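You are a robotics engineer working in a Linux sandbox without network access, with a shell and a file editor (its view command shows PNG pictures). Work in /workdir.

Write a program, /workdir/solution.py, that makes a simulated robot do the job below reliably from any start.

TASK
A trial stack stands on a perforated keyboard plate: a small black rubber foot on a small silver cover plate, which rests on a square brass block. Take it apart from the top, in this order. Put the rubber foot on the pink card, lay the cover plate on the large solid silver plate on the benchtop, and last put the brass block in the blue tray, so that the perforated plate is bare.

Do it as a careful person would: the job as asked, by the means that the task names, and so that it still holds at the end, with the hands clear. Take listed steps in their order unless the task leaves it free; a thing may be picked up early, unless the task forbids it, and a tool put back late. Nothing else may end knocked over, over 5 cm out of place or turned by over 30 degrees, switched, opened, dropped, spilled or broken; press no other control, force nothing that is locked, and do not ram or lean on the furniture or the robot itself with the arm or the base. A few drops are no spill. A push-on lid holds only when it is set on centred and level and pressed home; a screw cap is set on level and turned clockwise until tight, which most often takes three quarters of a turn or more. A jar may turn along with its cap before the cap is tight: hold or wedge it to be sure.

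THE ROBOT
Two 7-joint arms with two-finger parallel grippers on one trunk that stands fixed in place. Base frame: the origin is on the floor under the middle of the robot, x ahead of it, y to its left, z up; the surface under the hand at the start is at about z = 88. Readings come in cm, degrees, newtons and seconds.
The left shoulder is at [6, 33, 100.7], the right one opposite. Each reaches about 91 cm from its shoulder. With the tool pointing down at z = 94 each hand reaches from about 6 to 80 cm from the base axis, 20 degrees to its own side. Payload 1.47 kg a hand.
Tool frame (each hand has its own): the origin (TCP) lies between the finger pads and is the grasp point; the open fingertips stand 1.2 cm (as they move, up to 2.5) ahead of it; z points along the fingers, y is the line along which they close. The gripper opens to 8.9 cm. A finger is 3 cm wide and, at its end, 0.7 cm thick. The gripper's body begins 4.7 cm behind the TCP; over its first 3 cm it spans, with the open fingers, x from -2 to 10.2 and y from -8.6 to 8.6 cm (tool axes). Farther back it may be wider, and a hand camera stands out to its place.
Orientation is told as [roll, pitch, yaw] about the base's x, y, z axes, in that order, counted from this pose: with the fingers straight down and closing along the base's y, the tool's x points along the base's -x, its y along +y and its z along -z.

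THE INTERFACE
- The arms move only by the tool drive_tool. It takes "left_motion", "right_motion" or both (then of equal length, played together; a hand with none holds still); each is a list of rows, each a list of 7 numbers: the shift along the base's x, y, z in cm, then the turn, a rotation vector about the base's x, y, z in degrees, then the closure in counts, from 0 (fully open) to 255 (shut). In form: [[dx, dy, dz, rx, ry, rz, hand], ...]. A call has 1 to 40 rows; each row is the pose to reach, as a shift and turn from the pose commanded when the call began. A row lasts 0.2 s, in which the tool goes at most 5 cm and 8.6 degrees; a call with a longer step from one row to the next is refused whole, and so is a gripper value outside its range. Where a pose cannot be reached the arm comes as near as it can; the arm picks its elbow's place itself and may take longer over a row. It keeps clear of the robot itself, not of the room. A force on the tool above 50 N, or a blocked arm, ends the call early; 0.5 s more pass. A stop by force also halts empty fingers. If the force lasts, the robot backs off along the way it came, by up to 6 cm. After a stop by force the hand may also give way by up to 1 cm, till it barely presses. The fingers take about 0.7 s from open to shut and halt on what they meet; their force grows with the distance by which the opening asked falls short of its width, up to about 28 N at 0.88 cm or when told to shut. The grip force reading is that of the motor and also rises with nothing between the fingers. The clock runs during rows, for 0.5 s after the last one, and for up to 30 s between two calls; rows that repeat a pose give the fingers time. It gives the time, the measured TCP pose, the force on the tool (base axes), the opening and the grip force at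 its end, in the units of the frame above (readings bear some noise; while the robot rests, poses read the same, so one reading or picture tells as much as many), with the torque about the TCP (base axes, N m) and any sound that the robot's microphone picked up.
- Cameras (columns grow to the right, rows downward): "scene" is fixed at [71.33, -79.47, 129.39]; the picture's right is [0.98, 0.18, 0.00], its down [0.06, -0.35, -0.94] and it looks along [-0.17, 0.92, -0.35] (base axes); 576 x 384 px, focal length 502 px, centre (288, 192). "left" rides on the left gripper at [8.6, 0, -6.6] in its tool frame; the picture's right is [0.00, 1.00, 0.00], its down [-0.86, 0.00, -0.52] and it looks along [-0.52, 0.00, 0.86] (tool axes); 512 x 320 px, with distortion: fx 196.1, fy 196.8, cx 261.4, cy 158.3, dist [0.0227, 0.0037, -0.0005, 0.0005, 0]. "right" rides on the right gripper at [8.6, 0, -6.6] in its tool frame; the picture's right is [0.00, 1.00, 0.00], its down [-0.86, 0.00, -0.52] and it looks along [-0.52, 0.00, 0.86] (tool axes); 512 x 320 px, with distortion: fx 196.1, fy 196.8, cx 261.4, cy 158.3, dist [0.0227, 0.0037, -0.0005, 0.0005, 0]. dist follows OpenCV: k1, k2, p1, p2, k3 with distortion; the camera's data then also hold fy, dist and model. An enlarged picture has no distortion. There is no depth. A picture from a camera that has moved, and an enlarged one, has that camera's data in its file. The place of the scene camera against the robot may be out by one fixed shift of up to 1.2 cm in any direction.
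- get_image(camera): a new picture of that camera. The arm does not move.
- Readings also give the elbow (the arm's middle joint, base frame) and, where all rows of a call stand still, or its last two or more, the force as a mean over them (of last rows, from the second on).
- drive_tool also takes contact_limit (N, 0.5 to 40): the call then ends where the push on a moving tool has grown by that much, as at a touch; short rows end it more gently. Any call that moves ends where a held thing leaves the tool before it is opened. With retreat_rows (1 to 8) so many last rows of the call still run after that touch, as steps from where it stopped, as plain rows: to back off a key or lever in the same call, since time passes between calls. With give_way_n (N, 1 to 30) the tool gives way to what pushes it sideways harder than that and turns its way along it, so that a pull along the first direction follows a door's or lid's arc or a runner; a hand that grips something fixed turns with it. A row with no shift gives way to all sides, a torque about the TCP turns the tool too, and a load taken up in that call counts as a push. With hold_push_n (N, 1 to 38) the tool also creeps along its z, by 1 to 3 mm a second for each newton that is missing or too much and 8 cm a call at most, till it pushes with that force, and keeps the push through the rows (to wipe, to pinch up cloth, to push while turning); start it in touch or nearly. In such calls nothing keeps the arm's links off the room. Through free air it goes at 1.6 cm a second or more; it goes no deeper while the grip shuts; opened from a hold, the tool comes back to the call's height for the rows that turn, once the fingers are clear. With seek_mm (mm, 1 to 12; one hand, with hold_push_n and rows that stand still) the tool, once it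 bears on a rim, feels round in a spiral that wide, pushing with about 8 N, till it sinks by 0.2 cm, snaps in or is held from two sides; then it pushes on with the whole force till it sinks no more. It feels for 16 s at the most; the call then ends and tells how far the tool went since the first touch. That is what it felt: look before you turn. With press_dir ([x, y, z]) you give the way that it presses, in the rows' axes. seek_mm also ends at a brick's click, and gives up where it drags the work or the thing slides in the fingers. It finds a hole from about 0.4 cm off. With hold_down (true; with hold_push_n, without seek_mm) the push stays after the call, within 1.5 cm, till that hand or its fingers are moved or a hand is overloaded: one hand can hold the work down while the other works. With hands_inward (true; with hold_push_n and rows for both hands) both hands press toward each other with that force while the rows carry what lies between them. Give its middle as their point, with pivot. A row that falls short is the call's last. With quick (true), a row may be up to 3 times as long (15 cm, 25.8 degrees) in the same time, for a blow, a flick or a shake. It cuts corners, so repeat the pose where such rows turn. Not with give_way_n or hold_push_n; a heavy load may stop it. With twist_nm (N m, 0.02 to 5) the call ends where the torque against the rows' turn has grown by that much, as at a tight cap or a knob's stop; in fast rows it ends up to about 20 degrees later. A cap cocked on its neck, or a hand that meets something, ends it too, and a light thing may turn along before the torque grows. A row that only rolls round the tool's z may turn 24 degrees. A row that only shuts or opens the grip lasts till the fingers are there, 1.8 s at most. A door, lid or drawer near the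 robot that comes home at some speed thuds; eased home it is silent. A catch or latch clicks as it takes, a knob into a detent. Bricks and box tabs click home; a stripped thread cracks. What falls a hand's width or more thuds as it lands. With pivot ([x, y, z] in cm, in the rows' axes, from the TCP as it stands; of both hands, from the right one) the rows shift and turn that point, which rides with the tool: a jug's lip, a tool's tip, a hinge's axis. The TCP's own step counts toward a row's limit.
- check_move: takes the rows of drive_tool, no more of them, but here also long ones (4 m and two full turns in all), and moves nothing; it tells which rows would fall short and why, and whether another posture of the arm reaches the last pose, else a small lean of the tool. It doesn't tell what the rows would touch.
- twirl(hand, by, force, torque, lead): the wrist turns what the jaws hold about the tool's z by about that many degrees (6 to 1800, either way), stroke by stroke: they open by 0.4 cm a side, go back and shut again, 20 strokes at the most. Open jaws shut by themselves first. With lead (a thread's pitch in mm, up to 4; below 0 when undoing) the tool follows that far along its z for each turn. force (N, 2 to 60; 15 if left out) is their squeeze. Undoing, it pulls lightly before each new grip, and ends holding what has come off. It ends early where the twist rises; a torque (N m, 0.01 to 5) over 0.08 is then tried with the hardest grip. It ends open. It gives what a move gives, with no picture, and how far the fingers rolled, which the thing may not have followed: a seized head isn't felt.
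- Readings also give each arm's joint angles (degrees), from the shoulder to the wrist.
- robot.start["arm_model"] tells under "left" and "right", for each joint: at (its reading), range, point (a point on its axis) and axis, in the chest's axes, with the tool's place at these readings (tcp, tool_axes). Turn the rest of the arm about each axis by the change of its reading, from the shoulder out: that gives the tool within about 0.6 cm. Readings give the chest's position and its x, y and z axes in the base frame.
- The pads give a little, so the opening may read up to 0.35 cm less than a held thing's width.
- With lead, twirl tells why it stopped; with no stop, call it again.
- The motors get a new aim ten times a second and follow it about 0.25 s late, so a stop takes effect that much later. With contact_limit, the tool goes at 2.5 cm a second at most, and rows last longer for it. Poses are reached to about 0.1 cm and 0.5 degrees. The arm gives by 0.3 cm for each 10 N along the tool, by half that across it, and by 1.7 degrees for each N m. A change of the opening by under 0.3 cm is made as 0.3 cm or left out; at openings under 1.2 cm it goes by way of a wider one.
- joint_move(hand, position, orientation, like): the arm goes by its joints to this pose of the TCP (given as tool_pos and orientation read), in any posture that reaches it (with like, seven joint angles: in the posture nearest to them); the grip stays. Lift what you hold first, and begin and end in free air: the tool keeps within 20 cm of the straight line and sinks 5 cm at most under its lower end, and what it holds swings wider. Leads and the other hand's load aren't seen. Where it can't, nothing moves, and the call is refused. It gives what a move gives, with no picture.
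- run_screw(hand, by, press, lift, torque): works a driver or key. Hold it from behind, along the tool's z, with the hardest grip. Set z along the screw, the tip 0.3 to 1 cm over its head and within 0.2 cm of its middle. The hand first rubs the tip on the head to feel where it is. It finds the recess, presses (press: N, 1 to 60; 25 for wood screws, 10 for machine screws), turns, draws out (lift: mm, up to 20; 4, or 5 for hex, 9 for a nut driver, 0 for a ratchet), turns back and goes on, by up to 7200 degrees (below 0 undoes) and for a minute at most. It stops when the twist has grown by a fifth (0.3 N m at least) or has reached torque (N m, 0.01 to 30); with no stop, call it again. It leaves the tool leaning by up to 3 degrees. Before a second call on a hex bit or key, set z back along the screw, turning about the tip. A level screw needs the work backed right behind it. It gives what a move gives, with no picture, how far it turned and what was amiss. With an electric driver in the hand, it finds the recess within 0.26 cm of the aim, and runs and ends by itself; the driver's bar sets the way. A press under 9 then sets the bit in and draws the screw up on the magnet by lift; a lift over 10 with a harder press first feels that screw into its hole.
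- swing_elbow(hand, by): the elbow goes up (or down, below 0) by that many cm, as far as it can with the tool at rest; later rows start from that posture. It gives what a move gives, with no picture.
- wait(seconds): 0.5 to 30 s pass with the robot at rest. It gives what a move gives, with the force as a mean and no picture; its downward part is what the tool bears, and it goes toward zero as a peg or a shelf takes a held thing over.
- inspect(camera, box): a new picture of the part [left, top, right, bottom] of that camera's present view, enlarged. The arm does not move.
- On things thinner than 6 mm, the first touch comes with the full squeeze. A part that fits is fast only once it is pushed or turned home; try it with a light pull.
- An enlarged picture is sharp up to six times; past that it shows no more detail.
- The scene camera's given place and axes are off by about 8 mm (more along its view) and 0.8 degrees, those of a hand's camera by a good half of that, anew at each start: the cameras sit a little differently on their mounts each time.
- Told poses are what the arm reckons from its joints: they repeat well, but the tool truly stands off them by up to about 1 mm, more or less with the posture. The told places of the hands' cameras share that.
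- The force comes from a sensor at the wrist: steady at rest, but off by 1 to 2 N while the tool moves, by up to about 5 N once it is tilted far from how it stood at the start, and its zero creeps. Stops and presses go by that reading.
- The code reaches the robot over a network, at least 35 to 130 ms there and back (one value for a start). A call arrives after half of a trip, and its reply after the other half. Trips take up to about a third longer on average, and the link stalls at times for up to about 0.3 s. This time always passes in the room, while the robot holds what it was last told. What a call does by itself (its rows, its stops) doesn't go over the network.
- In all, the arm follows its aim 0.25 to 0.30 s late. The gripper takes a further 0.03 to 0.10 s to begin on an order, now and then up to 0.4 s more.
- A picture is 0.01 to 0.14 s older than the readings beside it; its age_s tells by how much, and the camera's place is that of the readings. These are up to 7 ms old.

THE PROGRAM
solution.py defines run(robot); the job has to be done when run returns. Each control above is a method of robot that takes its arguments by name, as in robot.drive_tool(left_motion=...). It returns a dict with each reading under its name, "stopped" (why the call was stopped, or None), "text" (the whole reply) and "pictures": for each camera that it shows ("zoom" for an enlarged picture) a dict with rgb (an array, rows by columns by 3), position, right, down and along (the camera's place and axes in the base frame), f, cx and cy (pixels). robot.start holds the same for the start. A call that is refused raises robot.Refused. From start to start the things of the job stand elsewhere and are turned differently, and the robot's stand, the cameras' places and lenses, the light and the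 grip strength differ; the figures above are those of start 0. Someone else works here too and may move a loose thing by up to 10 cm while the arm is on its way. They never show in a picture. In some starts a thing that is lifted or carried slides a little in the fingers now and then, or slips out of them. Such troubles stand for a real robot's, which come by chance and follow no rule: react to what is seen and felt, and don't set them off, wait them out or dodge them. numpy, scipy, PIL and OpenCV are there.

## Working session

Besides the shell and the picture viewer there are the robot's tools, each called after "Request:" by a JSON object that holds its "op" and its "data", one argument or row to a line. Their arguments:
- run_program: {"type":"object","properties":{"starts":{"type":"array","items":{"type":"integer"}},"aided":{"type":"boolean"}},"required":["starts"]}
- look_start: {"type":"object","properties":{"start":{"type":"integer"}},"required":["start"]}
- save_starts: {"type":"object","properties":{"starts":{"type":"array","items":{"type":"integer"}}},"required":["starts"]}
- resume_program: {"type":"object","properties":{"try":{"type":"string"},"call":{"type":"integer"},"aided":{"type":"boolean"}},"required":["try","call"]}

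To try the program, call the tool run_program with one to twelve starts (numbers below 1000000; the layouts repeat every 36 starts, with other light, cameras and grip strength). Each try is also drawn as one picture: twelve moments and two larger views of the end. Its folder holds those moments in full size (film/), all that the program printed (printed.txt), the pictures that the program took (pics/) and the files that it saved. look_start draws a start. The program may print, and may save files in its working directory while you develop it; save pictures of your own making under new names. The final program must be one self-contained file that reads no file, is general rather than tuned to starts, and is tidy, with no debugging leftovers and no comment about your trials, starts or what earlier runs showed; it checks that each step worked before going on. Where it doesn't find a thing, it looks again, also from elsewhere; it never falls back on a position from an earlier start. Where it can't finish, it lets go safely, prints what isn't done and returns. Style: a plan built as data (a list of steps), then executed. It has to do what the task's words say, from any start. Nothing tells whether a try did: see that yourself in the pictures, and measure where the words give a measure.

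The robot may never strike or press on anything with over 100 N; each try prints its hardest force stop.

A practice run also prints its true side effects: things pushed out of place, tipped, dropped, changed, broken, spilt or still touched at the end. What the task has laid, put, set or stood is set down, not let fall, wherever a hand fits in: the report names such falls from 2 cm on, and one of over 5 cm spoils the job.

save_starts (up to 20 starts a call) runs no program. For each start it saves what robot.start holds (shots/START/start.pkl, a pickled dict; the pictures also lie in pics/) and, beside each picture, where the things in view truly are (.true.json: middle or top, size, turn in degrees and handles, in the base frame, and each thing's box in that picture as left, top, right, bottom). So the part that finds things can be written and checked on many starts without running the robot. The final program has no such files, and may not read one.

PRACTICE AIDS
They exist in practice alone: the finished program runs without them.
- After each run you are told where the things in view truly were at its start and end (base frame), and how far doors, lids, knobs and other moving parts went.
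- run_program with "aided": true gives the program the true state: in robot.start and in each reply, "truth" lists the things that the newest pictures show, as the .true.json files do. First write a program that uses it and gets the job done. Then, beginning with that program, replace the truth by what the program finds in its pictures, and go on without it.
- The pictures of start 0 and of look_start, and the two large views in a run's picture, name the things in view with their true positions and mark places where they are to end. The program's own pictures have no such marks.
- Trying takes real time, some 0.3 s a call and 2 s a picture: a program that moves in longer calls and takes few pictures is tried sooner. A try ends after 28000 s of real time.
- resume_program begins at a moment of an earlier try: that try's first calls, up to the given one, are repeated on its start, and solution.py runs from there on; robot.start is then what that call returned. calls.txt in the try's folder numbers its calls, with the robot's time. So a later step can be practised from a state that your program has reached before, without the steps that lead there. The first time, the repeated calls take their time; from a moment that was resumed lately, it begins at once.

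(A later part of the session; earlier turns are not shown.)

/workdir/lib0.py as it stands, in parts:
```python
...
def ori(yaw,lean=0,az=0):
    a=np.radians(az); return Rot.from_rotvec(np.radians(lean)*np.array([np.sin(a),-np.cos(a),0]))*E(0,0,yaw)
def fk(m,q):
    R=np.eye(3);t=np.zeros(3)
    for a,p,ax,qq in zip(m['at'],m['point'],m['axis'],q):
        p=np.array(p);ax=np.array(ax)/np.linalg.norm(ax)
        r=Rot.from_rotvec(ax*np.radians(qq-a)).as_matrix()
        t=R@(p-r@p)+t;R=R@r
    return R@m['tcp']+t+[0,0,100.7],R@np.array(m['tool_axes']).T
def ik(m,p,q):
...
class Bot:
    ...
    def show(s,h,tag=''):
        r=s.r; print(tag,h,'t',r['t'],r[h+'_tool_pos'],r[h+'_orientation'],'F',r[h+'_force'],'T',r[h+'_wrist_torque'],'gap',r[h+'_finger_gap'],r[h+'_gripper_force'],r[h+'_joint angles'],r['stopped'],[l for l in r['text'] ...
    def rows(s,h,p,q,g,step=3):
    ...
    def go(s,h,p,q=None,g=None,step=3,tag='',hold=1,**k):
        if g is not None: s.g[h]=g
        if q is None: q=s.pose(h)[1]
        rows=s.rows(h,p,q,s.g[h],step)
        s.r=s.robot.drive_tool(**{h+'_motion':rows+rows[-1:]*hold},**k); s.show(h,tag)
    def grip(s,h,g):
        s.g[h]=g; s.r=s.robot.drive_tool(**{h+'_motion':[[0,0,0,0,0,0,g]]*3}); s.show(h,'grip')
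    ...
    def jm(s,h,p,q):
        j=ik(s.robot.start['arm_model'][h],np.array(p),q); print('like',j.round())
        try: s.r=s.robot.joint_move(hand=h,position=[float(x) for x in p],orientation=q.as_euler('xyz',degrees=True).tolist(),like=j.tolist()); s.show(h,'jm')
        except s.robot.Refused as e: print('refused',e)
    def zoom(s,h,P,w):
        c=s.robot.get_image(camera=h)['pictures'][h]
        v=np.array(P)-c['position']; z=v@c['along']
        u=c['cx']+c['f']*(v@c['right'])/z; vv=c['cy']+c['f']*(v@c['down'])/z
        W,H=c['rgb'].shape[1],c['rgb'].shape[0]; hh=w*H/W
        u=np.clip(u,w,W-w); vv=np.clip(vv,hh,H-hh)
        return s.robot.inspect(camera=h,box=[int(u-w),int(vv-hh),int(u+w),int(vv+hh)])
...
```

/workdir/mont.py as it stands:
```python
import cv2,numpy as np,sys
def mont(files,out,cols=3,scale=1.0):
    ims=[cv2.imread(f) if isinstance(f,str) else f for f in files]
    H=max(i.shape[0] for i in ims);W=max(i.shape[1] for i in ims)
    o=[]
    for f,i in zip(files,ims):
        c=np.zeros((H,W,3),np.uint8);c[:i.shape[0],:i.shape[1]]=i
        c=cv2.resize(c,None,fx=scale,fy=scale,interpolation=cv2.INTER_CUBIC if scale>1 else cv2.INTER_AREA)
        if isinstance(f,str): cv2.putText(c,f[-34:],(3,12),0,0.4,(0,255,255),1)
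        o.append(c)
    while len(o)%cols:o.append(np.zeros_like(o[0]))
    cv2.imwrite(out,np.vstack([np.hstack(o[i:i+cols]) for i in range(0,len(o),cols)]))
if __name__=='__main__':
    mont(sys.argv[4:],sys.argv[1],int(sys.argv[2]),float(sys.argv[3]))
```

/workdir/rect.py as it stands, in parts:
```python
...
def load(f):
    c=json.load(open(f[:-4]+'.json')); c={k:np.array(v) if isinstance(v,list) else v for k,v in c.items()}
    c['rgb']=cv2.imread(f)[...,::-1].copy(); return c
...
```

View /workdir/v/a.png

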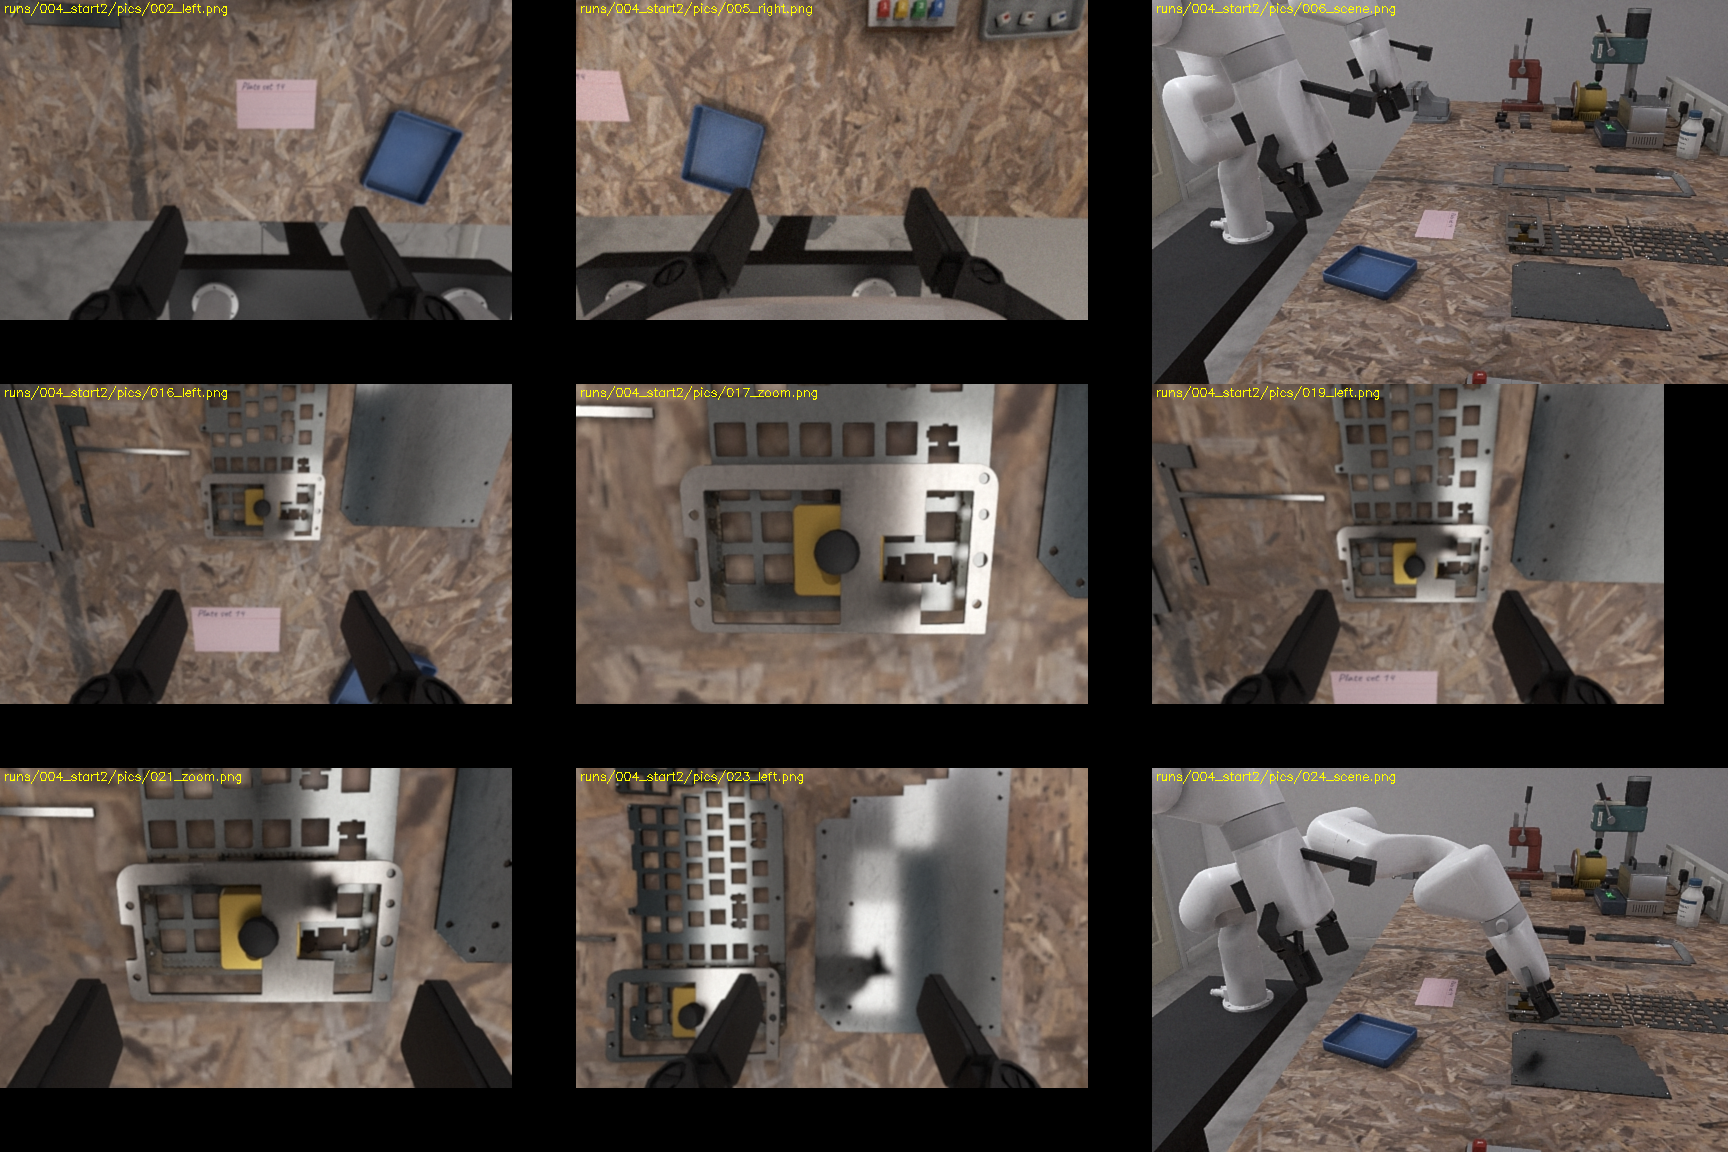

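```bash
cd /workdir; python3 - <<'E'
import pickle,numpy as np
from scipy.spatial.transform import Rotation as Rot
R0=np.diag([-1.,1,-1])
for s in range(0,36,3):
    d=pickle.load(open(f'shots/{s}/start.pkl','rb'))
    for h in ['left','right']:
        c=d['pictures'][h];M=Rot.from_euler('xyz',d[h+'_orientation'],degrees=True).as_matrix()@R0
        print(s,h,(M.T@(c['position']-d[h+'_tool_pos'])).round(2),(M.T@c['along']).round(3),(M.T@c['right']).round(3),c['f'],c.get('fy'),c['cx'],c['cy'],c.get('dist'),c['rgb'].shape)
E
cat lib0.py > solution.py; cat >> solution.py <<'E'
def ahead(g): return np.sqrt(5.5**2-(g/2-.89)**2)-3.0
def cnt(g): return int(round(255*(1-g/8.88)))
def run(robot):
    b=Bot(robot); h='left'
    T={t['name']:t for t in robot.start['truth'] if 'centre' in t}
    b.jm(h,[50,20,112],ori(180,20))
    card=np.array(T['index card']['centre'])
    for l,g in ((0,2),(10,2),(20,2),(30,2),(0,5)):
        p=card+[0,14,0]
        b.go(h,p+[0,0,4.5],ori(180,l),cnt(g))
        b.go(h,p+[0,0,1.5],step=.15,contact_limit=3,tag=f'touch {l} {g}',hold=0)
        b.r=robot.wait(seconds=.5); b.show(h,'wait')
        if l in (0,30): robot.get_image(camera=h); b.zoom('scene',p+[0,0,1],48)
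        b.go(h,p+[0,0,4.5])
    def tcp(tip,q,g):
        z=(q.as_matrix()@R0)[:,2]; return np.array(tip)-z*ahead(g)
    # foot
    f=np.array(T['rubber foot']['centre']); q=ori(180,12)
    p=tcp([f[0]+.4,f[1],90.35],q,2)
    b.go(h,p+[0,0,4],q,cnt(3.4)); b.go(h,p,step=1); robot.get_image(camera=h); b.zoom('scene',f,48)
    b.grip(h,cnt(1.4)); robot.get_image(camera=h); b.zoom('scene',f,48)
    b.go(h,p+[0,0,1.5],step=1); robot.get_image(camera=h)
    p=tcp(card+[0,0,1.5],q,2); b.go(h,p+[0,0,2.5]); b.go(h,p)
    b.go(h,p-[0,0,2],step=.15,contact_limit=2,hold=0); b.grip(h,cnt(3.4)); b.go(h,p+[0,0,5]); robot.get_image(camera=h)
    # cover
    c=np.array(T['arrow key cover plate']['centre']); q=ori(180,27)
    p=tcp([c[0]+.3,c[1]+6.2,89.4],q,1)
    b.go(h,p+[0,0,5],q,cnt(2.6)); b.go(h,p,step=1); robot.get_image(camera=h); b.zoom('scene',c,60)
    b.grip(h,255); robot.get_image(camera=h); b.zoom('scene',c,60)
    b.go(h,p+[0,0,2],step=1); print([t for t in robot.get_image(camera=h)['truth'] if 'cover' in t['name']]); b.zoom('scene',c,60)
    p=p+[3.5,-17.8,0]; b.go(h,p+[0,0,2]); print([t for t in robot.get_image(camera=h)['truth'] if 'cover' in t['name']])
    b.go(h,p-[0,0,2],step=.15,contact_limit=2,hold=0); b.zoom('scene',p,80); b.grip(h,cnt(2.6)); b.go(h,p+[0,0,4]); robot.get_image(camera=h)
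    # block
    c=np.array(T['brass case foot']['centre']); q=ori(180,12)
    p=tcp([c[0],c[1],88.8],q,4)
    b.go(h,p+[0,0,5],q,cnt(5.6)); b.go(h,p,step=1); robot.get_image(camera=h)
    b.grip(h,255); robot.get_image(camera=h)
    b.go(h,p+[0,0,3],step=1)
    t=np.array(T['finished parts tray']['centre']); p=tcp([t[0],t[1],88.8],q,4)
    b.go(h,p+[0,0,3]);robot.get_image(camera=h)
    b.go(h,p-[0,0,1],step=.15,contact_limit=3,hold=0); b.grip(h,cnt(5.4)); b.go(h,p+[0,0,8]); robot.get_image(camera=h)
E
```

```text
0 left [ 8.65  0.04 -6.7 ] [-0.518 -0.     0.856] [-0.002  1.    -0.001] 196.1 196.8 261.4 158.3 [ 0.0227  0.0037 -0.0005  0.0005  0.    ] (320, 512, 3)
0 right [ 8.61 -0.07 -6.64] [-0.517 -0.     0.856] [-0.001  1.    -0.   ] 196.1 196.8 261.4 158.3 [ 0.0227  0.0037 -0.0005  0.0005  0.    ] (320, 512, 3)
3 left [ 8.65 -0.06 -6.66] [-0.517  0.001  0.856] [ 0.     1.    -0.002] 196.1 196.8 261.4 158.3 [ 0.0227  0.0037 -0.0005  0.0005  0.    ] (320, 512, 3)
3 right [ 8.68  0.06 -6.62] [-0.518  0.001  0.856] [ 0.     1.    -0.001] 196.1 196.8 261.4 158.3 [ 0.0227  0.0037 -0.0005  0.0005  0.    ] (320, 512, 3)
6 left [ 8.68 -0.01 -6.69] [-0.516 -0.     0.856] [-0.  1.  0.] 196.1 196.8 261.4 158.3 [ 0.0227  0.0037 -0.0005  0.0005  0.    ] (320, 512, 3)
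6 right [ 8.56  0.02 -6.61] [-0.517 -0.     0.856] [-0.  1.  0.] 196.1 196.8 261.4 158.3 [ 0.0227  0.0037 -0.0005  0.0005  0.    ] (320, 512, 3)
9 left [ 8.62  0.04 -6.69] [-0.516 -0.     0.857] [-0.001  1.     0.   ] 196.1 196.8 261.4 158.3 [ 0.0227  0.0037 -0.0005  0.0005  0.    ] (320, 512, 3)
9 right [ 8.48 -0.09 -6.39] [-0.516 -0.001  0.857] [-0.001  1.     0.001] 196.1 196.8 261.4 158.3 [ 0.0227  0.0037 -0.0005  0.0005  0.    ] (320, 512, 3)
12 left [ 8.59  0.06 -6.68] [-0.518 -0.001  0.855] [-0.001  1.     0.001] 196.1 196.8 261.4 158.3 [ 0.0227  0.0037 -0.0005  0.0005  0.    ] (320, 512, 3)
12 right [ 8.65 -0.04 -6.58] [-0.519 -0.001  0.855] [-0.001  1.     0.001] 196.1 196.8 261.4 158.3 [ 0.0227  0.0037 -0.0005  0.0005  0.    ] (320, 512, 3)
15 left [ 8.6   0.05 -6.67] [-0.517 -0.001  0.856] [-0.003  1.    -0.   ] 196.1 196.8 261.4 158.3 [ 0.0227  0.0037 -0.0005  0.0005  0.    ] (320, 512, 3)
15 right [ 8.67 -0.09 -6.62] [-0.517 -0.001  0.856] [-0.003  1.    -0.   ] 196.1 196.8 261.4 158.3 [ 0.0227  0.0037 -0.0005  0.0005  0.    ] (320, 512, 3)
18 left [ 8.6   0.04 -6.68] [-0.518 -0.002  0.855] [-0.001  1.     0.001] 196.1 196.8 261.4 158.3 [ 0.0227  0.0037 -0.0005  0.0005  0.    ] (320, 512, 3)
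18 right [ 8.67 -0.05 -6.63] [-0.518 -0.001  0.855] [-0.001  1.     0.001] 196.1 196.8 261.4 158.3 [ 0.0227  0.0037 -0.0005  0.0005  0.    ] (320, 512, 3)
21 left [ 8.55 -0.02 -6.67] [-0.515  0.     0.857] [0.001 1.    0.   ] 196.1 196.8 261.4 158.3 [ 0.0227  0.0037 -0.0005  0.0005  0.    ] (320, 512, 3)
21 right [ 8.69 -0.05 -6.59] [-0.517  0.001  0.856] [ 0.001  1.    -0.   ] 196.1 196.8 261.4 158.3 [ 0.0227  0.0037 -0.0005  0.0005  0.    ] (320, 512, 3)
24 left [ 8.68 -0.05 -6.73] [-0.517  0.001  0.856] [ 0.     1.    -0.001] 196.1 196.8 261.4 158.3 [ 0.0227  0.0037 -0.0005  0.0005  0.    ] (320, 512, 3)
24 right [ 8.58  0.06 -6.64] [-0.517  0.001  0.856] [ 0.001  1.    -0.001] 196.1 196.8 261.4 158.3 [ 0.0227  0.0037 -0.0005  0.0005  0.    ] (320, 512, 3)
27 left [ 8.69 -0.01 -6.69] [-0.517  0.001  0.856] [ 0.001  1.    -0.001] 196.1 196.8 261.4 158.3 [ 0.0227  0.0037 -0.0005  0.0005  0.    ] (320, 512, 3)
27 right [ 8.58  0.   -6.6 ] [-0.517  0.001  0.856] [ 0.002  1.    -0.001] 196.1 196.8 261.4 158.3 [ 0.0227  0.0037 -0.0005  0.0005  0.    ] (320, 512, 3)
30 left [ 8.65  0.06 -6.69] [-0.517 -0.     0.856] [-0.  1.  0.] 196.1 196.8 261.4 158.3 [ 0.0227  0.0037 -0.0005  0.0005  0.    ] (320, 512, 3)
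30 right [ 8.6  -0.06 -6.62] [-0.517  0.     0.856] [ 0.  1. -0.] 196.1 196.8 261.4 158.3 [ 0.0227  0.0037 -0.0005  0.0005  0.    ] (320, 512, 3)
33 left [ 8.69 -0.01 -6.68] [-0.518 -0.     0.856] [0.    1.    0.001] 196.1 196.8 261.4 158.3 [ 0.0227  0.0037 -0.0005  0.0005  0.    ] (320, 512, 3)
33 right [ 8.61  0.02 -6.64] [-0.517 -0.     0.856] [0.001 1.    0.001] 196.1 196.8 261.4 158.3 [ 0.0227  0.0037 -0.0005  0.0005  0.    ] (320, 512, 3)
```

Request:
{"op": "run_program", "data": {
  "starts": [2],
  "aided": true
}}

```text
start 2: the program ran to its end; ended at 95 s after 80 calls; force stops 0; side effects: none; picture: runs/005_start2/film.png
truly, at the start (base frame, cm): rubber foot middle [76.5, 14.4, 90.4], turned -90.0 degrees; index card middle [58.5, 18.0, 88.0], turned -90.0 degrees; arrow key cover plate middle [76.5, 14.3, 89.9], turned -90.0 degrees; short base plate middle [85.7, -3.6, 88.1], turned -91.0 degrees; brass case foot middle [76.5, 14.2, 89.0], turned -90.0 degrees; finished parts tray top [49.8, -3.5, 88.3], turned -18.0 degrees; finished parts tray middle [49.8, -3.5, 89.0], turned -18.0 degrees; red test key middle [70.0, -28.6, 91.5], slid to -0.0 (shut 0.0, open 0.4)
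truly, at the end (base frame, cm): rubber foot middle [58.1, 18.0, 88.4], turned -89.0 degrees; index card middle [58.5, 18.0, 88.0], turned -90.0 degrees; arrow key cover plate middle [80.3, -3.4, 88.4], turned -87.0 degrees; short base plate middle [85.7, -3.6, 88.1], turned -91.0 degrees; brass case foot middle [49.9, -3.5, 89.1], turned -90.0 degrees; finished parts tray top [49.8, -3.5, 88.3], turned -18.0 degrees; finished parts tray middle [49.8, -3.5, 89.0], turned -18.0 degrees; red test key middle [70.0, -28.6, 91.5], slid to -0.0 (shut 0.0, open 0.4); yellow test key middle [70.0, -31.0, 91.5], slid to -0.0 (shut 0.0, open 0.4); key tester middle [73.0, -33.0, 89.4], turned -90.0 degrees; number-pad switch plate middle [85.0, 14.4, 88.1], turned -89.0 degrees
truly, parts that move: red test key slides from 0 (shut) to 4 (open) mm: -0 at the start, -0 to -0 on the way, -0 at the end; yellow test key slides from 0 (shut) to 4 (open) mm: -0 at the start, -0 to -0 on the way, -0 at the end
': [13.5, 7.4, 0.3], 'yaw': -87.0, 'tilt': 4, 'foot_top_z': [91.1, 92.5]}]
 left t 72.3 [79.19, 2.72, 91.25] [0.1, 27.1, -179.8] F [-0.2, 0.1, 0.4] T [0.01, -0.06, -0.01] gap 1.0 27.9 [28.9, 55.3, -7.9, 52.5, -6.6, 48.1, 29.3] stopped in row 19 (left hand): the force on the tool changed by as much as was asked; the commanded pose now lies on the row's line, as far along as the tool got ["stopped in row 19 (left hand): the force on the tool changed by as much as was asked; the commanded pose now lies on the row's line, as far along as the tool got"]
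grip left t 74.0 [79.18, 2.72, 91.26] [0.1, 27.1, -179.8] F [-0.5, -0.3, -0.1] T [0.02, -0.08, 0.01] gap 2.59 0.1 [28.9, 55.3, -7.9, 52.5, -6.6, 48.1, 29.3] None []
 left t 75.4 [79.14, 2.74, 95.57] [0.1, 27.0, -179.8] F [-0.4, -0.2, -0.1] T [0.03, -0.07, 0.01] gap 2.59 0.1 [28.5, 54.6, -7.6, 46.6, -6.2, 54.6, 28.1] None []
 left t 77.2 [75.99, 14.16, 96.21] [0.0, 12.2, 179.7] F [-0.3, -0.4, 0.0] T [0.05, -0.05, 0.02] gap 5.59 0.1 [17.9, 46.8, -3.6, 53.0, -0.6, 68.5, 15.5] None []
 left t 79.2 [76.01, 14.24, 91.09] [-0.1, 12.2, 179.7] F [-0.5, -0.3, 0.0] T [0.06, -0.07, 0.01] gap 5.59 0.1 [18.0, 47.2, -3.6, 60.7, -0.7, 60.4, 15.8] None []
grip left t 81.0 [76.01, 14.24, 91.07] [-0.1, 12.2, 179.7] F [-0.6, -0.1, 0.2] T [0.02, -0.09, 0.02] gap 4.0 27.7 [18.0, 47.2, -3.6, 60.7, -0.7, 60.4, 15.8] None []
 left t 82.7 [76.02, 14.18, 94.1] [-0.1, 12.2, 179.7] F [-0.5, -0.1, -2.3] T [0.01, -0.08, 0.01] gap 4.0 27.8 [17.9, 46.8, -3.6, 56.4, -0.7, 65.1, 15.7] None []
 left t 85.7 [49.27, -3.46, 94.15] [0.0, 12.1, 179.7] F [-0.2, -0.4, -2.0] T [0.07, -0.04, 0.02] gap 4.0 27.9 [41.9, 13.2, 1.0, 107.5, -10.9, 50.9, 48.8] None []
 left t 91.0 [49.37, -3.49, 91.18] [-0.1, 12.1, 179.7] F [-0.5, 0.1, -1.5] T [-0.02, -0.05, 0.0] gap 4.0 27.9 [41.8, 15.4, 0.9, 109.6, -11.6, 46.6, 49.7] stopped in row 23 (left hand): the force on the tool changed by as much as was asked; the commanded pose now lies on the row's line, as far along as the tool got ["stopped in row 23 (left hand): the force on the tool changed by as much as was asked; the commanded pose now lies on the row's line, as far along as the tool got"]
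grip left t 92.5 [49.37, -3.48, 91.18] [-0.1, 12.1, 179.7] F [-0.5, -0.1, -0.2] T [0.02, -0.08, 0.01] gap 5.35 0.2 [41.7, 15.4, 0.9, 109.6, -11.6, 46.6, 49.7] None []
 left t 94.8 [49.31, -3.55, 99.14] [0.0, 12.1, 179.7] F [-0.6, 0.0, -0.4] T [0.0, -0.11, 0.01] gap 5.35 0.0 [-6.2, 18.3, 56.2, 101.1, -27.3, 62.6, 58.7] None []
```

```bash
cd /workdir; sed -e 's/stopped in row \([0-9]*\).*/STOP \1/' runs/005_start2/printed.txt | sed -e 's/\[[-0-9., ]\{35,\}\]//' | cut -c1-220 | grep -v '^ left t \(.\|[1-3].\|4[0-5]\)\.' | head -40; P=runs/005_start2/pics; python3 mont.py v/a.png 4 0.85 $(ls $P/*zoom.png) $(ls $P/*left.png | tail -n 16 | awk 'NR%2==0')
```

```text
like [ 19. -19.   0. 117.  -7.  63.  22.]
jm left t 4.2 [50.03, 19.97, 111.97] [-0.1, 20.2, -179.9] F [-0.1, 0.4, 0.0] T [-0.05, -0.02, -0.01] gap 8.88 0.0  None []
touch 0 2 left t 10.6 [58.49, 32.0, 90.56] [0.1, -0.1, -180.0] F [-0.3, 0.3, 1.2] T [-0.03, -0.01, 0.01] gap 1.96 0.0  STOP 16
wait left t 11.7 [58.49, 32.0, 90.56] [0.1, -0.1, -180.0] F [-0.5, 0.1, 0.9] T [-0.01, -0.05, 0.01] gap 1.96 0.1  None []
touch 10 2 left t 17.7 [58.49, 31.97, 90.77] [-0.1, 9.7, -180.0] F [0.0, 0.1, 0.6] T [-0.02, 0.03, 0.0] gap 1.96 0.1  STOP 13
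wait left t 18.8 [58.49, 31.97, 90.78] [-0.1, 9.7, -180.0] F [-0.2, -0.3, 0.4] T [0.05, 0.01, 0.01] gap 1.96 0.0  None []
touch 20 2 left t 24.6 [58.49, 31.94, 90.93] [-0.2, 20.1, 179.9] F [-0.1, 0.0, 0.5] T [0.01, -0.04, 0.01] gap 1.96 0.2  STOP 13
wait left t 25.6 [58.49, 31.93, 90.94] [-0.2, 20.2, 179.9] F [-0.4, 0.4, 0.6] T [-0.05, -0.01, -0.01] gap 1.96 0.2  None []
touch 30 2 left t 31.2 [58.5, 31.97, 90.96] [0.1, 29.7, -180.0] F [-0.3, 0.0, 0.2] T [-0.01, -0.05, 0.01] gap 1.96 0.1  STOP 12
wait left t 32.2 [58.51, 31.97, 90.97] [0.1, 29.7, -180.0] F [-0.5, 0.1, 0.1] T [-0.03, -0.07, 0.0] gap 1.96 0.0  None []
touch 0 5 left t 39.5 [58.47, 31.98, 90.32] [0.0, 0.5, -180.0] F [0.1, 0.3, 0.7] T [-0.04, -0.03, 0.0] gap 5.08 0.0  STOP 17
wait left t 40.6 [58.47, 31.98, 90.32] [0.0, 0.5, -180.0] F [-0.5, 0.2, 0.5] T [-0.03, -0.07, 0.01] gap 5.08 0.0  None []
 left t 46.4 [76.43, 14.37, 92.83] [0.0, 12.0, -179.9] F [-0.2, 0.3, 0.2] T [-0.04, -0.03, 0.0] gap 3.36 0.2  None []
grip left t 48.0 [76.45, 14.37, 93.0] [0.0, 12.1, -179.9] F [-0.1, 0.1, 2.8] T [0.01, -0.04, 0.0] gap 1.73 7.9  None []
 left t 49.5 [76.34, 14.39, 94.06] [0.0, 12.0, -179.9] F [-0.2, -0.2, 0.0] T [0.03, -0.04, 0.02] gap 1.73 7.3  None []
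 left t 51.9 [57.96, 18.0, 94.46] [0.0, 12.0, -179.9] F [0.2, 0.1, 0.1] T [0.0, 0.03, 0.01] gap 1.73 8.4  None []
 left t 53.1 [58.05, 17.97, 92.0] [0.0, 12.0, -179.9] F [-0.3, -0.2, -0.3] T [0.03, -0.06, 0.01] gap 1.73 7.6  None []
 left t 55.1 [58.05, 18.02, 91.33] [0.0, 12.0, -179.9] F [-0.5, -0.1, 1.0] T [0.04, -0.03, 0.02] gap 1.73 7.8  STOP 7
grip left t 56.5 [58.05, 18.01, 91.33] [0.0, 12.0, -179.9] F [-0.3, 0.1, 0.3] T [-0.01, -0.05, 0.01] gap 3.44 0.1  None []
 left t 57.7 [57.9, 17.92, 96.93] [0.0, 12.0, -179.9] F [0.0, 0.0, 0.0] T [0.0, 0.0, 0.01] gap 3.44 0.0  None []
 left t 59.9 [75.67, 20.63, 96.54] [0.1, 27.0, -179.8] F [-0.2, 0.0, -0.2] T [0.0, -0.04, 0.01] gap 2.64 0.0  None []
 left t 61.7 [75.69, 20.45, 91.68] [0.1, 27.1, -179.8] F [-0.5, 0.0, 0.2] T [-0.01, -0.07, 0.01] gap 2.64 0.0  None []
grip left t 63.6 [75.69, 20.45, 91.68] [0.1, 27.1, -179.8] F [-0.6, 0.2, -0.2] T [0.0, -0.08, -0.01] gap 1.0 27.6  None []
 left t 65.1 [75.68, 20.47, 93.62] [0.1, 27.1, -179.8] F [0.1, 0.1, -0.7] T [0.01, -0.01, 0.0] gap 1.0 27.7  None []
[{'name': 'arrow key cover plate', 'centre': [76.8, 14.3, 91.8], 'size': [13.5, 7.4, 0.3], 'yaw': -87.0, 'tilt': 4, 'foot_top_z': [91.1, 92.5]}]
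 left t 67.8 [79.17, 2.67, 93.6] [0.1, 27.1, -179.9] F [-0.7, 0.1, -0.5] T [0.01, -0.1, 0.0] gap 1.0 28.2  None []
[{'name': 'arrow key cover plate', 'centre': [80.3, -3.5, 91.8], 'size': [13.5, 7.4, 0.3], 'yaw': -87.0, 'tilt': 4, 'foot_top_z': [91.1, 92.5]}]
 left t 72.3 [79.19, 2.72, 91.25] [0.1, 27.1, -179.8] F [-0.2, 0.1, 0.4] T [0.01, -0.06, -0.01] gap 1.0 27.9  STOP 19
grip left t 74.0 [79.18, 2.72, 91.26] [0.1, 27.1, -179.8] F [-0.5, -0.3, -0.1] T [0.02, -0.08, 0.01] gap 2.59 0.1  None []
 left t 75.4 [79.14, 2.74, 95.57] [0.1, 27.0, -179.8] F [-0.4, -0.2, -0.1] T [0.03, -0.07, 0.01] gap 2.59 0.1  None []
 left t 77.2 [75.99, 14.16, 96.21] [0.0, 12.2, 179.7] F [-0.3, -0.4, 0.0] T [0.05, -0.05, 0.02] gap 5.59 0.1  None []
 left t 79.2 [76.01, 14.24, 91.09] [-0.1, 12.2, 179.7] F [-0.5, -0.3, 0.0] T [0.06, -0.07, 0.01] gap 5.59 0.1  None []
grip left t 81.0 [76.01, 14.24, 91.07] [-0.1, 12.2, 179.7] F [-0.6, -0.1, 0.2] T [0.02, -0.09, 0.02] gap 4.0 27.7  None []
 left t 82.7 [76.02, 14.18, 94.1] [-0.1, 12.2, 179.7] F [-0.5, -0.1, -2.3] T [0.01, -0.08, 0.01] gap 4.0 27.8  None []
 left t 85.7 [49.27, -3.46, 94.15] [0.0, 12.1, 179.7] F [-0.2, -0.4, -2.0] T [0.07, -0.04, 0.02] gap 4.0 27.9  None []
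 left t 91.0 [49.37, -3.49, 91.18] [-0.1, 12.1, 179.7] F [-0.5, 0.1, -1.5] T [-0.02, -0.05, 0.0] gap 4.0 27.9  STOP 23
grip left t 92.5 [49.37, -3.48, 91.18] [-0.1, 12.1, 179.7] F [-0.5, -0.1, -0.2] T [0.02, -0.08, 0.01] gap 5.35 0.2  None []
 left t 94.8 [49.31, -3.55, 99.14] [0.0, 12.1, 179.7] F [-0.6, 0.0, -0.4] T [0.0, -0.11, 0.01] gap 5.35 0.0  None []
```

View /workdir/v/a.png

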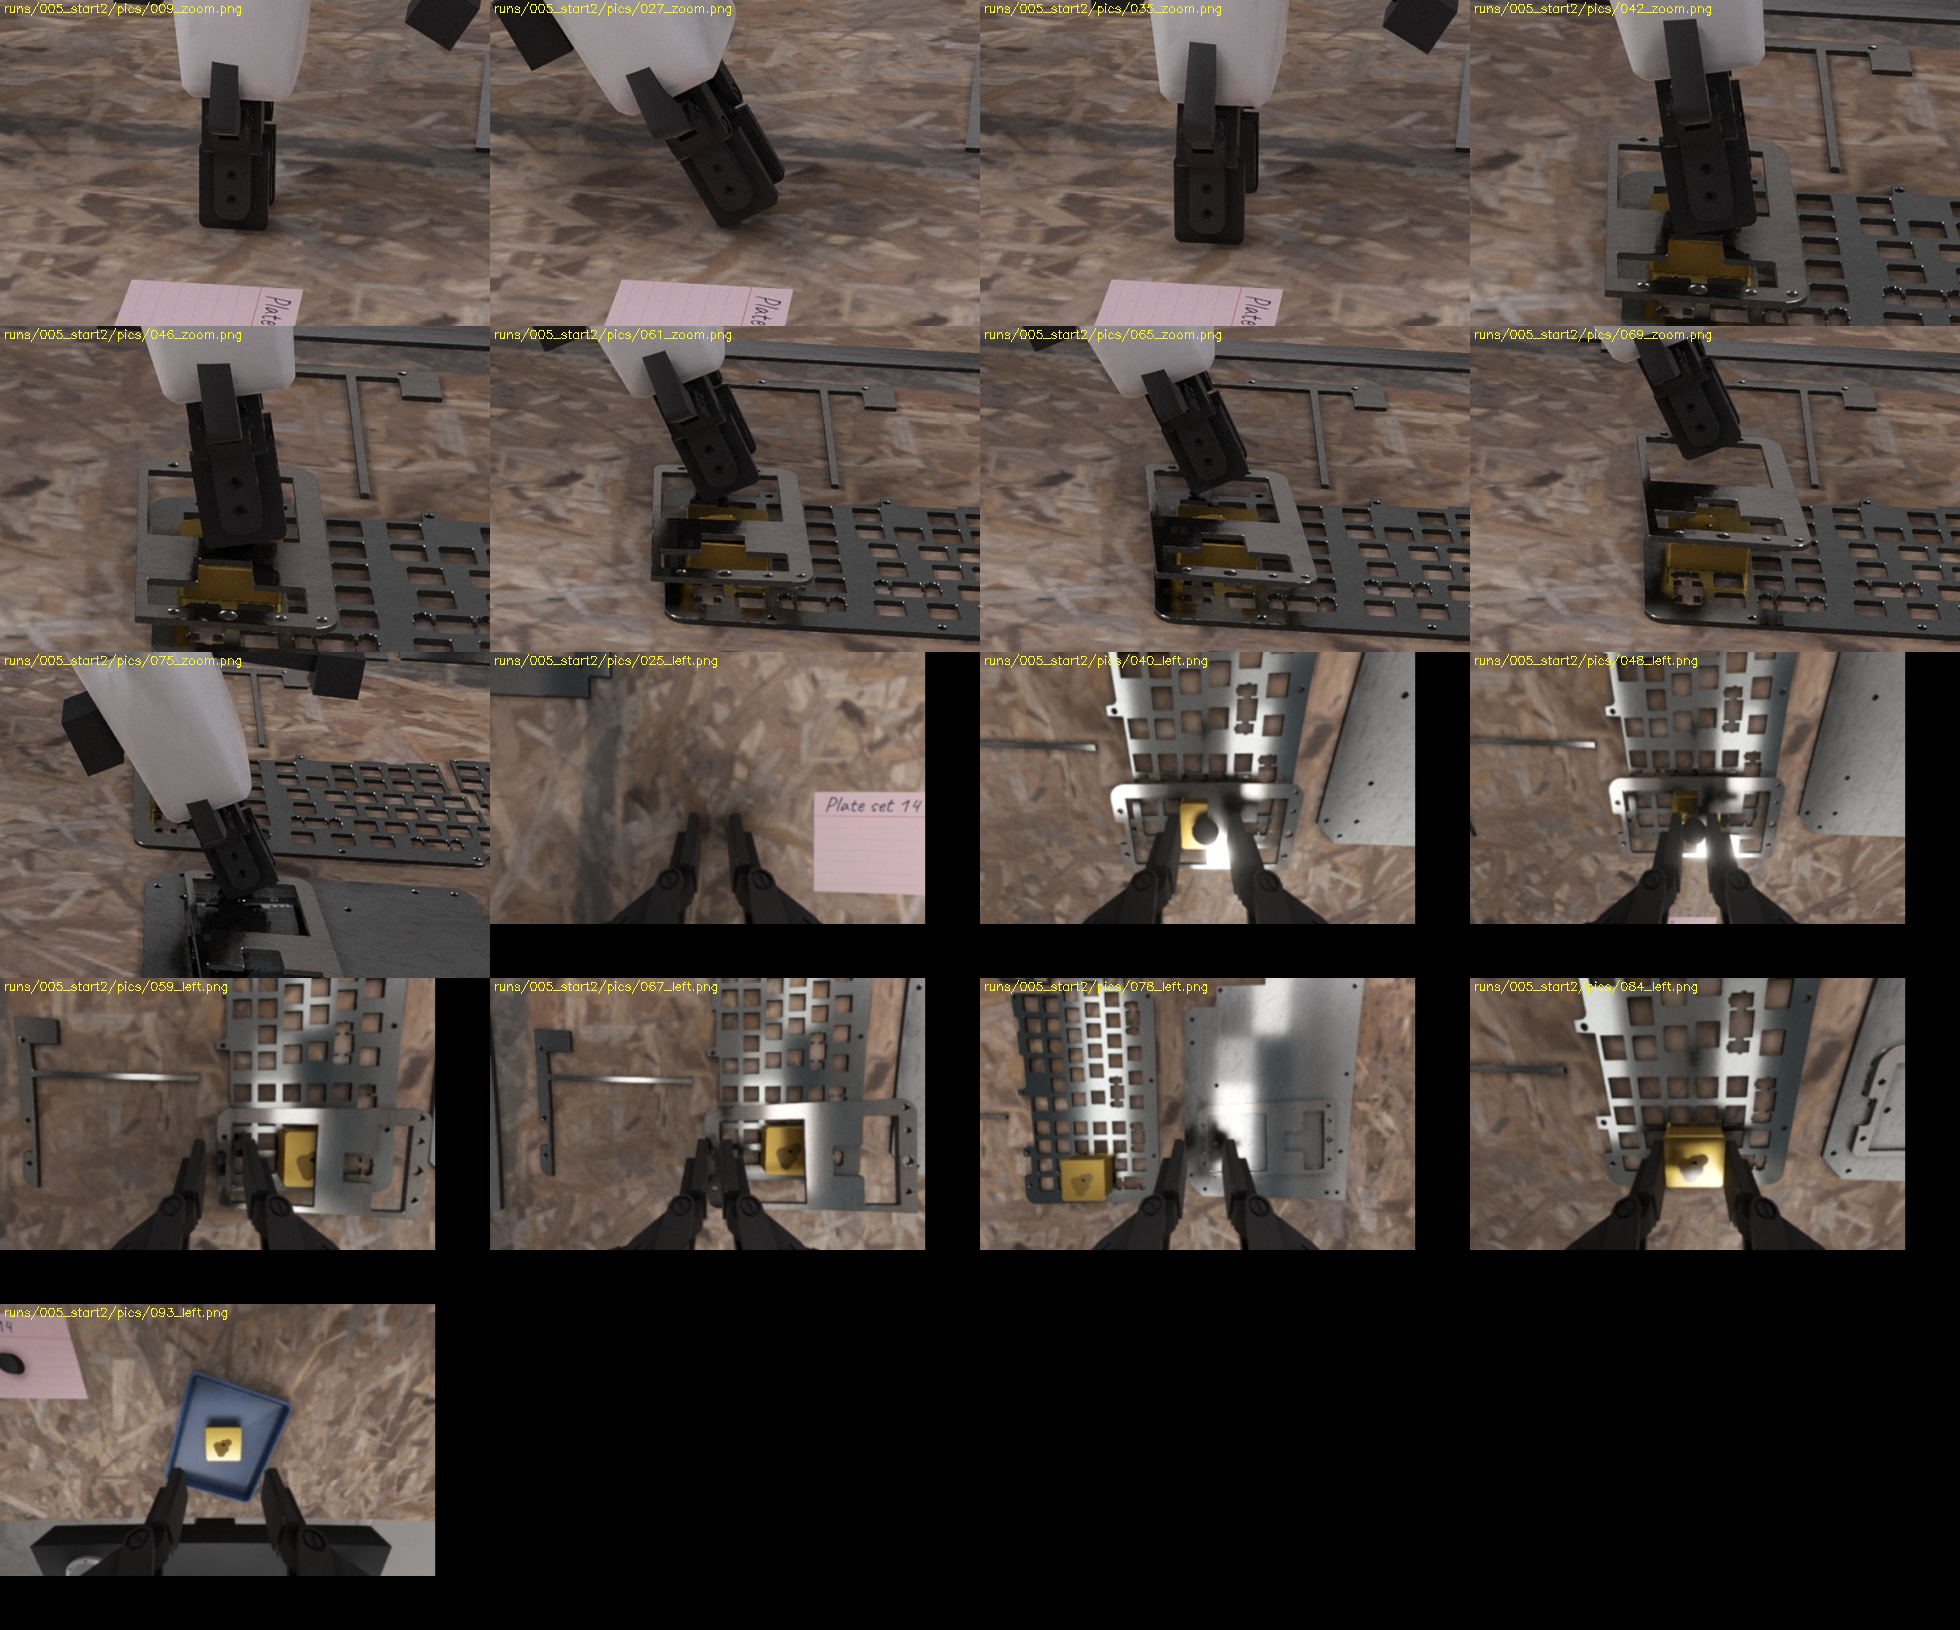

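```bash
cd /workdir; cat > solution.py <<'E'
import numpy as np, cv2, pickle
from scipy.spatial.transform import Rotation as Rot
from scipy.optimize import least_squares
R0=np.diag([-1.,1,-1]); UP=np.array([0,0,1.])
def axes(heading,lean): return Rot.from_euler('zyz',[180,-lean,heading],degrees=True).as_matrix()@R0
def ahead(g): return np.sqrt(5.5**2-(g/2-.89)**2)-2.95
def cnt(g): return int(round(255*(1-g/8.88)))
def u(a): a=np.radians(a); return np.array([np.cos(a),np.sin(a),0])
def wrap(a): return (a+180)%360-180
def fk(m,q):
    R=np.eye(3);t=np.zeros(3)
    for a,p,ax,qq in zip(m['at'],m['point'],m['axis'],q):
        p=np.array(p);ax=np.array(ax)/np.linalg.norm(ax)
        r=Rot.from_rotvec(ax*np.radians(qq-a)).as_matrix()
        t=R@(p-r@p)+t;R=R@r
    return R@m['tcp']+t+[0,0,100.7],R@np.array(m['tool_axes']).T
def ik(m,p,M):
    def f(x):
        a,b=fk(m,x); return np.r_[a-p,30*Rot.from_matrix(b@M.T).as_rotvec(),x[2]*.01]
    return least_squares(f,[0,10,0,100,0,60,0]).x
LOG=[]
class Arm:
    def __init__(s,robot,h):
        s.robot=robot;s.h=h;s.r=robot.start;s.g=8.88;s.side=1 if h=='left' else -1;s.S=np.array([6,33*s.side,100.7])
    @property
    def p(s): return np.array(s.r[s.h+'_tool_pos'],float)
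    @property
    def M(s): return Rot.from_euler('xyz',s.r[s.h+'_orientation'],degrees=True).as_matrix()@R0
    @property
    def gap(s): return s.r[s.h+'_finger_gap']
    def show(s,tag):
        r=s.r;h=s.h
        print(' ',tag,h[0],r['t'],r[h+'_tool_pos'],r[h+'_orientation'],'F',r[h+'_force'],'gap',s.gap,r[h+'_gripper_force'],(r['stopped'] or '')[:150],[l[:150] for l in r['text'].split('\n') if not l.startswith(('left_','right_','chest','t:','stopped')) and 'allow' not in l] or '')
    def reach(s,p,M):
        v=p-24.7*M[:,2]-s.S;a=v@M[:,2];return np.hypot(a,np.linalg.norm(v-a*M[:,2])-7.6)<63.6
    def go(s,p,M=None,g=None,step=3,tag='',**k):
        if g is not None:s.g=g
        if M is None:M=s.M
        d=p-s.p;rv=Rot.from_matrix(M@s.M.T).as_rotvec(degrees=True)
        n=min(39,int(max(np.linalg.norm(d)/step,np.linalg.norm(rv)/6.5,1))+1)
        rows=[[float(x) for x in [*(d*i/n),*(rv*i/n),cnt(s.g)]] for i in range(1,n+1)]
        s.r=s.robot.drive_tool(**{s.h+'_motion':rows+rows[-1:]},**k);s.show(tag)
        if not s.r['stopped'] and np.linalg.norm(s.p-p)>.4: print('   !!! short',p)
        return s.r['stopped']
    def grip(s,g):
        s.g=g;s.r=s.robot.drive_tool(**{s.h+'_motion':[[0,0,0,0,0,0,cnt(g)]]*2});s.show('grip')
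    def jm(s,p,M):
        j=ik(s.robot.start['arm_model'][s.h],p,M)
        s.r=s.robot.joint_move(hand=s.h,position=p.tolist(),orientation=Rot.from_matrix(M@R0).as_euler('xyz',degrees=True).tolist(),like=j.tolist());s.show('jm')
    def park(s): s.go(np.array([34,50*s.side,114.]),axes(25*s.side,10),8.88,4.5,'park')
    def cam_to(s,c,heading,lean,**k):
        M=axes(heading,lean);s.go(c-M@[8.6,0,-6.6],M,step=4.5,**k)
    def snap(s,tag,P=None,half=None):
        r=s.robot.get_image(camera=s.h);c=r['pictures'][s.h]
        T=r['truth']
        if P is not None:
            v=np.array(P)-c['position'];z=v@c['along']
            x=c['cx']+c['f']*(v@c['right'])/z;y=c['cy']+c['f']*(v@c['down'])/z
            w=min(255,c['f']*half/z);hh=w*.625;x=np.clip(x,w,512-w);y=np.clip(y,hh,320-hh)
            LOG.append(dict(tag=tag+'_wide',h=s.h,pic=c,p=s.p,M=s.M,gap=s.gap,truth=T))
            c=s.robot.inspect(camera=s.h,box=[int(x-w),int(y-hh),int(x+w),int(y+hh)])['pictures']['zoom']
        LOG.append(dict(tag=tag,h=s.h,pic=c,p=s.p,M=s.M,gap=s.gap,truth=T))
        note(T,s.r['t'])
TR={}
N={'foot':'rubber foot','cover':'arrow key cover plate','block':'brass case foot','card':'index card','base':'short base plate','tray':'finished parts tray'}
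def note(T,t):
    for x in T:
        if 'centre' in x and 'size' in x:
            o=TR.get(x['name'])
            if o and (np.linalg.norm(np.subtract(o['centre'],x['centre']))>.25) and 'stem' not in x['name'] and 'offcut' not in x['name']: print('   MOVED',t,x['name'],o['centre'],o['yaw'],'->',x['centre'],x['yaw'],x['tilt'])
            TR[x['name']]=x
def C(n): return np.array(TR[N[n]]['centre'],float)
def tcp(corner_z,xy,heading,lean,width,along):
    M=axes(heading,lean);t=np.radians(lean)
    tip=np.array([xy[0],xy[1],corner_z+1.5*np.sin(t)])+along*u(heading)
    return tip-M[:,2]*ahead(width),M
def plan(arms,thing,goal):
    best=None
    c=C(thing);g=C(goal);yaw=TR[N[thing]]['yaw']+90;top=TR[N[thing]]['foot_top_z'][1];bot=TR[N[thing]]['foot_top_z'][0]
    for a in arms:
        rad=lambda p:np.degrees(np.arctan2(p[1]-a.S[1],p[0]-6))
        if thing=='foot': sites=[(c,rad(c)*.5,2.0,3.3,1.2,bot+(.35 if bot>89 else .05),0)]
        elif thing=='block': sites=[(c,wrap(yaw+k*90),4,6,0,bot+.2,0) for k in range(4)]
        else: sites=[(c+u(yaw+90)*e*6.2-u(yaw)*.45,wrap(yaw+k),1,2.2 if e<0 else 2.6,0,max(88.35,bot-1.0),0 if e<0 else 6) for e in (-1,1) for k in (0,180)]
        for (s,hd,w,op,sq,z,pen) in sites:
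            if abs(hd)>100: continue
            for lean in range(0,46,2):
                along=(.6*min(1,lean/8) if thing=='foot' else 0.3*(thing=='cover')*lean/27)
                p,M=tcp(z,s,hd,lean,w,along)
                if not(a.reach(p,M) and a.reach(p+4*UP,M)): continue
                for sh in ([0,2,4,5.5] if thing=='cover' else [0]):
                    hd2=hd if thing=='cover' else rad(g)*.7
                    M2=axes(hd2,lean);R=M2@M.T
                    p2=g-[sh,0,0]+R@(p-c);p2[2]=p[2]-bot+(88.0 if thing=='foot' else 88.3)
                    if not(a.reach(p2,M2) and a.reach(p2+4*UP,M2)): continue
                    cost=lean*.3+max(0,lean-12)+pen+sh*1.5+abs(hd)*.02+max(0,-a.side*g[1]-10)*.3
                    if best is None or cost<best[0]: best=(cost,a,p,M,p2,M2,w,op,sq,lean,hd,sh,bot)
    return best
def run(robot):
    try: job(robot)
    finally: pickle.dump(LOG,open('log.pkl','wb'))
def job(robot):
    note(robot.start['truth'],0)
    L,R=arms=[Arm(robot,'left'),Arm(robot,'right')]
    for a in arms: a.jm(np.array([36,46*a.side,116.]),axes(15*a.side,10))
    for a in arms:
        c=np.array([52,20*a.side,88.])
        for hd,lean,d in ((70,10,26),(0,-5,26),(-70,10,26),(0,50,26)):
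            M=axes(hd,lean);a.cam_to(c-d*M@[-.517,0,.856],hd,lean,tag='cal');a.snap('cal')
        a.cam_to(np.array([64,8*a.side,130]),0,31,tag='survey');a.snap('survey')
        a.park()
    cur=None
    for thing,goal in (('foot','card'),('cover','base'),('block','tray')):
        for attempt in range(3):
            a=plan(arms,thing,goal)[1]
            if cur and cur is not a: cur.park()
            cur=a
            c=C(thing);hd=np.degrees(np.arctan2(c[1]-a.S[1],c[0]-6))*.5
            for off,lean in ((-5,30),(2,24)):
                a.cam_to(c+18*UP+off*u(hd),hd,lean,g=8.88,tag='look');a.snap(thing,c,11 if thing=='cover' else 8)
            cost,a2,p,M,p2,M2,w,op,sq,lean,hd,sh,bot=plan([a],thing,goal)
            print(thing,a.h,'lean',lean,'hd',hd,'shift',sh,'cost',cost)
            a.go(p+3.5*UP,M,op,tag='hover');a.snap('hover_'+thing)
            a.go(p,M,step=.3,tag='down',contact_limit=2)
            a.grip(sq);a.snap('held_'+thing)
            lift=(91.3-bot)+(1 if thing=='cover' else 0)
            st=a.go(p+lift*UP,M,step=.7,tag='lift');a.snap('lift_'+thing)
            if not st:
                hi=p2.copy();hi[2]=p[2]+lift
                st=a.go(hi,M2,step=2,tag='carry');a.snap('carry_'+thing)
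            if not st:
                q=plan([a],thing,goal) if 0 else None
                g0=C(goal)
                if thing!='cover':
                    d=g0-C(thing);d[2]=0
                    if np.linalg.norm(d)>1.5: p2=p2+d;st=a.go(hi+d,M2,step=2,tag='follow')
            if st or a.gap<w-.5:
                print('   LOST');a.robot.wait(seconds=1);note(robot.get_image(camera='scene')['truth'],0);a.snap('lost');a.go(a.p+6*UP,g=op,tag='up');a.snap('lost2');continue
            a.go(p2-.6*UP,M2,step=.25,tag='set',contact_limit=2)
            a.grip(op);a.go(a.p+4*UP,tag='up')
            c=C(goal) if thing!='cover' else C(thing);hd=np.degrees(np.arctan2(c[1]-a.S[1],c[0]-6))*.5
            a.cam_to(c+20*UP-4*u(hd),hd,32,g=8.88,tag='verify');a.snap('done_'+thing,c,13)
            break
    cur.park()
E
python3 -c "
import solution as s,numpy as np
print(s.axes(0,20).round(2)); print(s.axes(30,0).round(2))"
```

```text
[[ 0.94 -0.    0.34]
 [-0.   -1.    0.  ]
 [ 0.34 -0.   -0.94]]
[[ 0.87  0.5   0.  ]
 [ 0.5  -0.87  0.  ]
 [ 0.    0.   -1.  ]]
```

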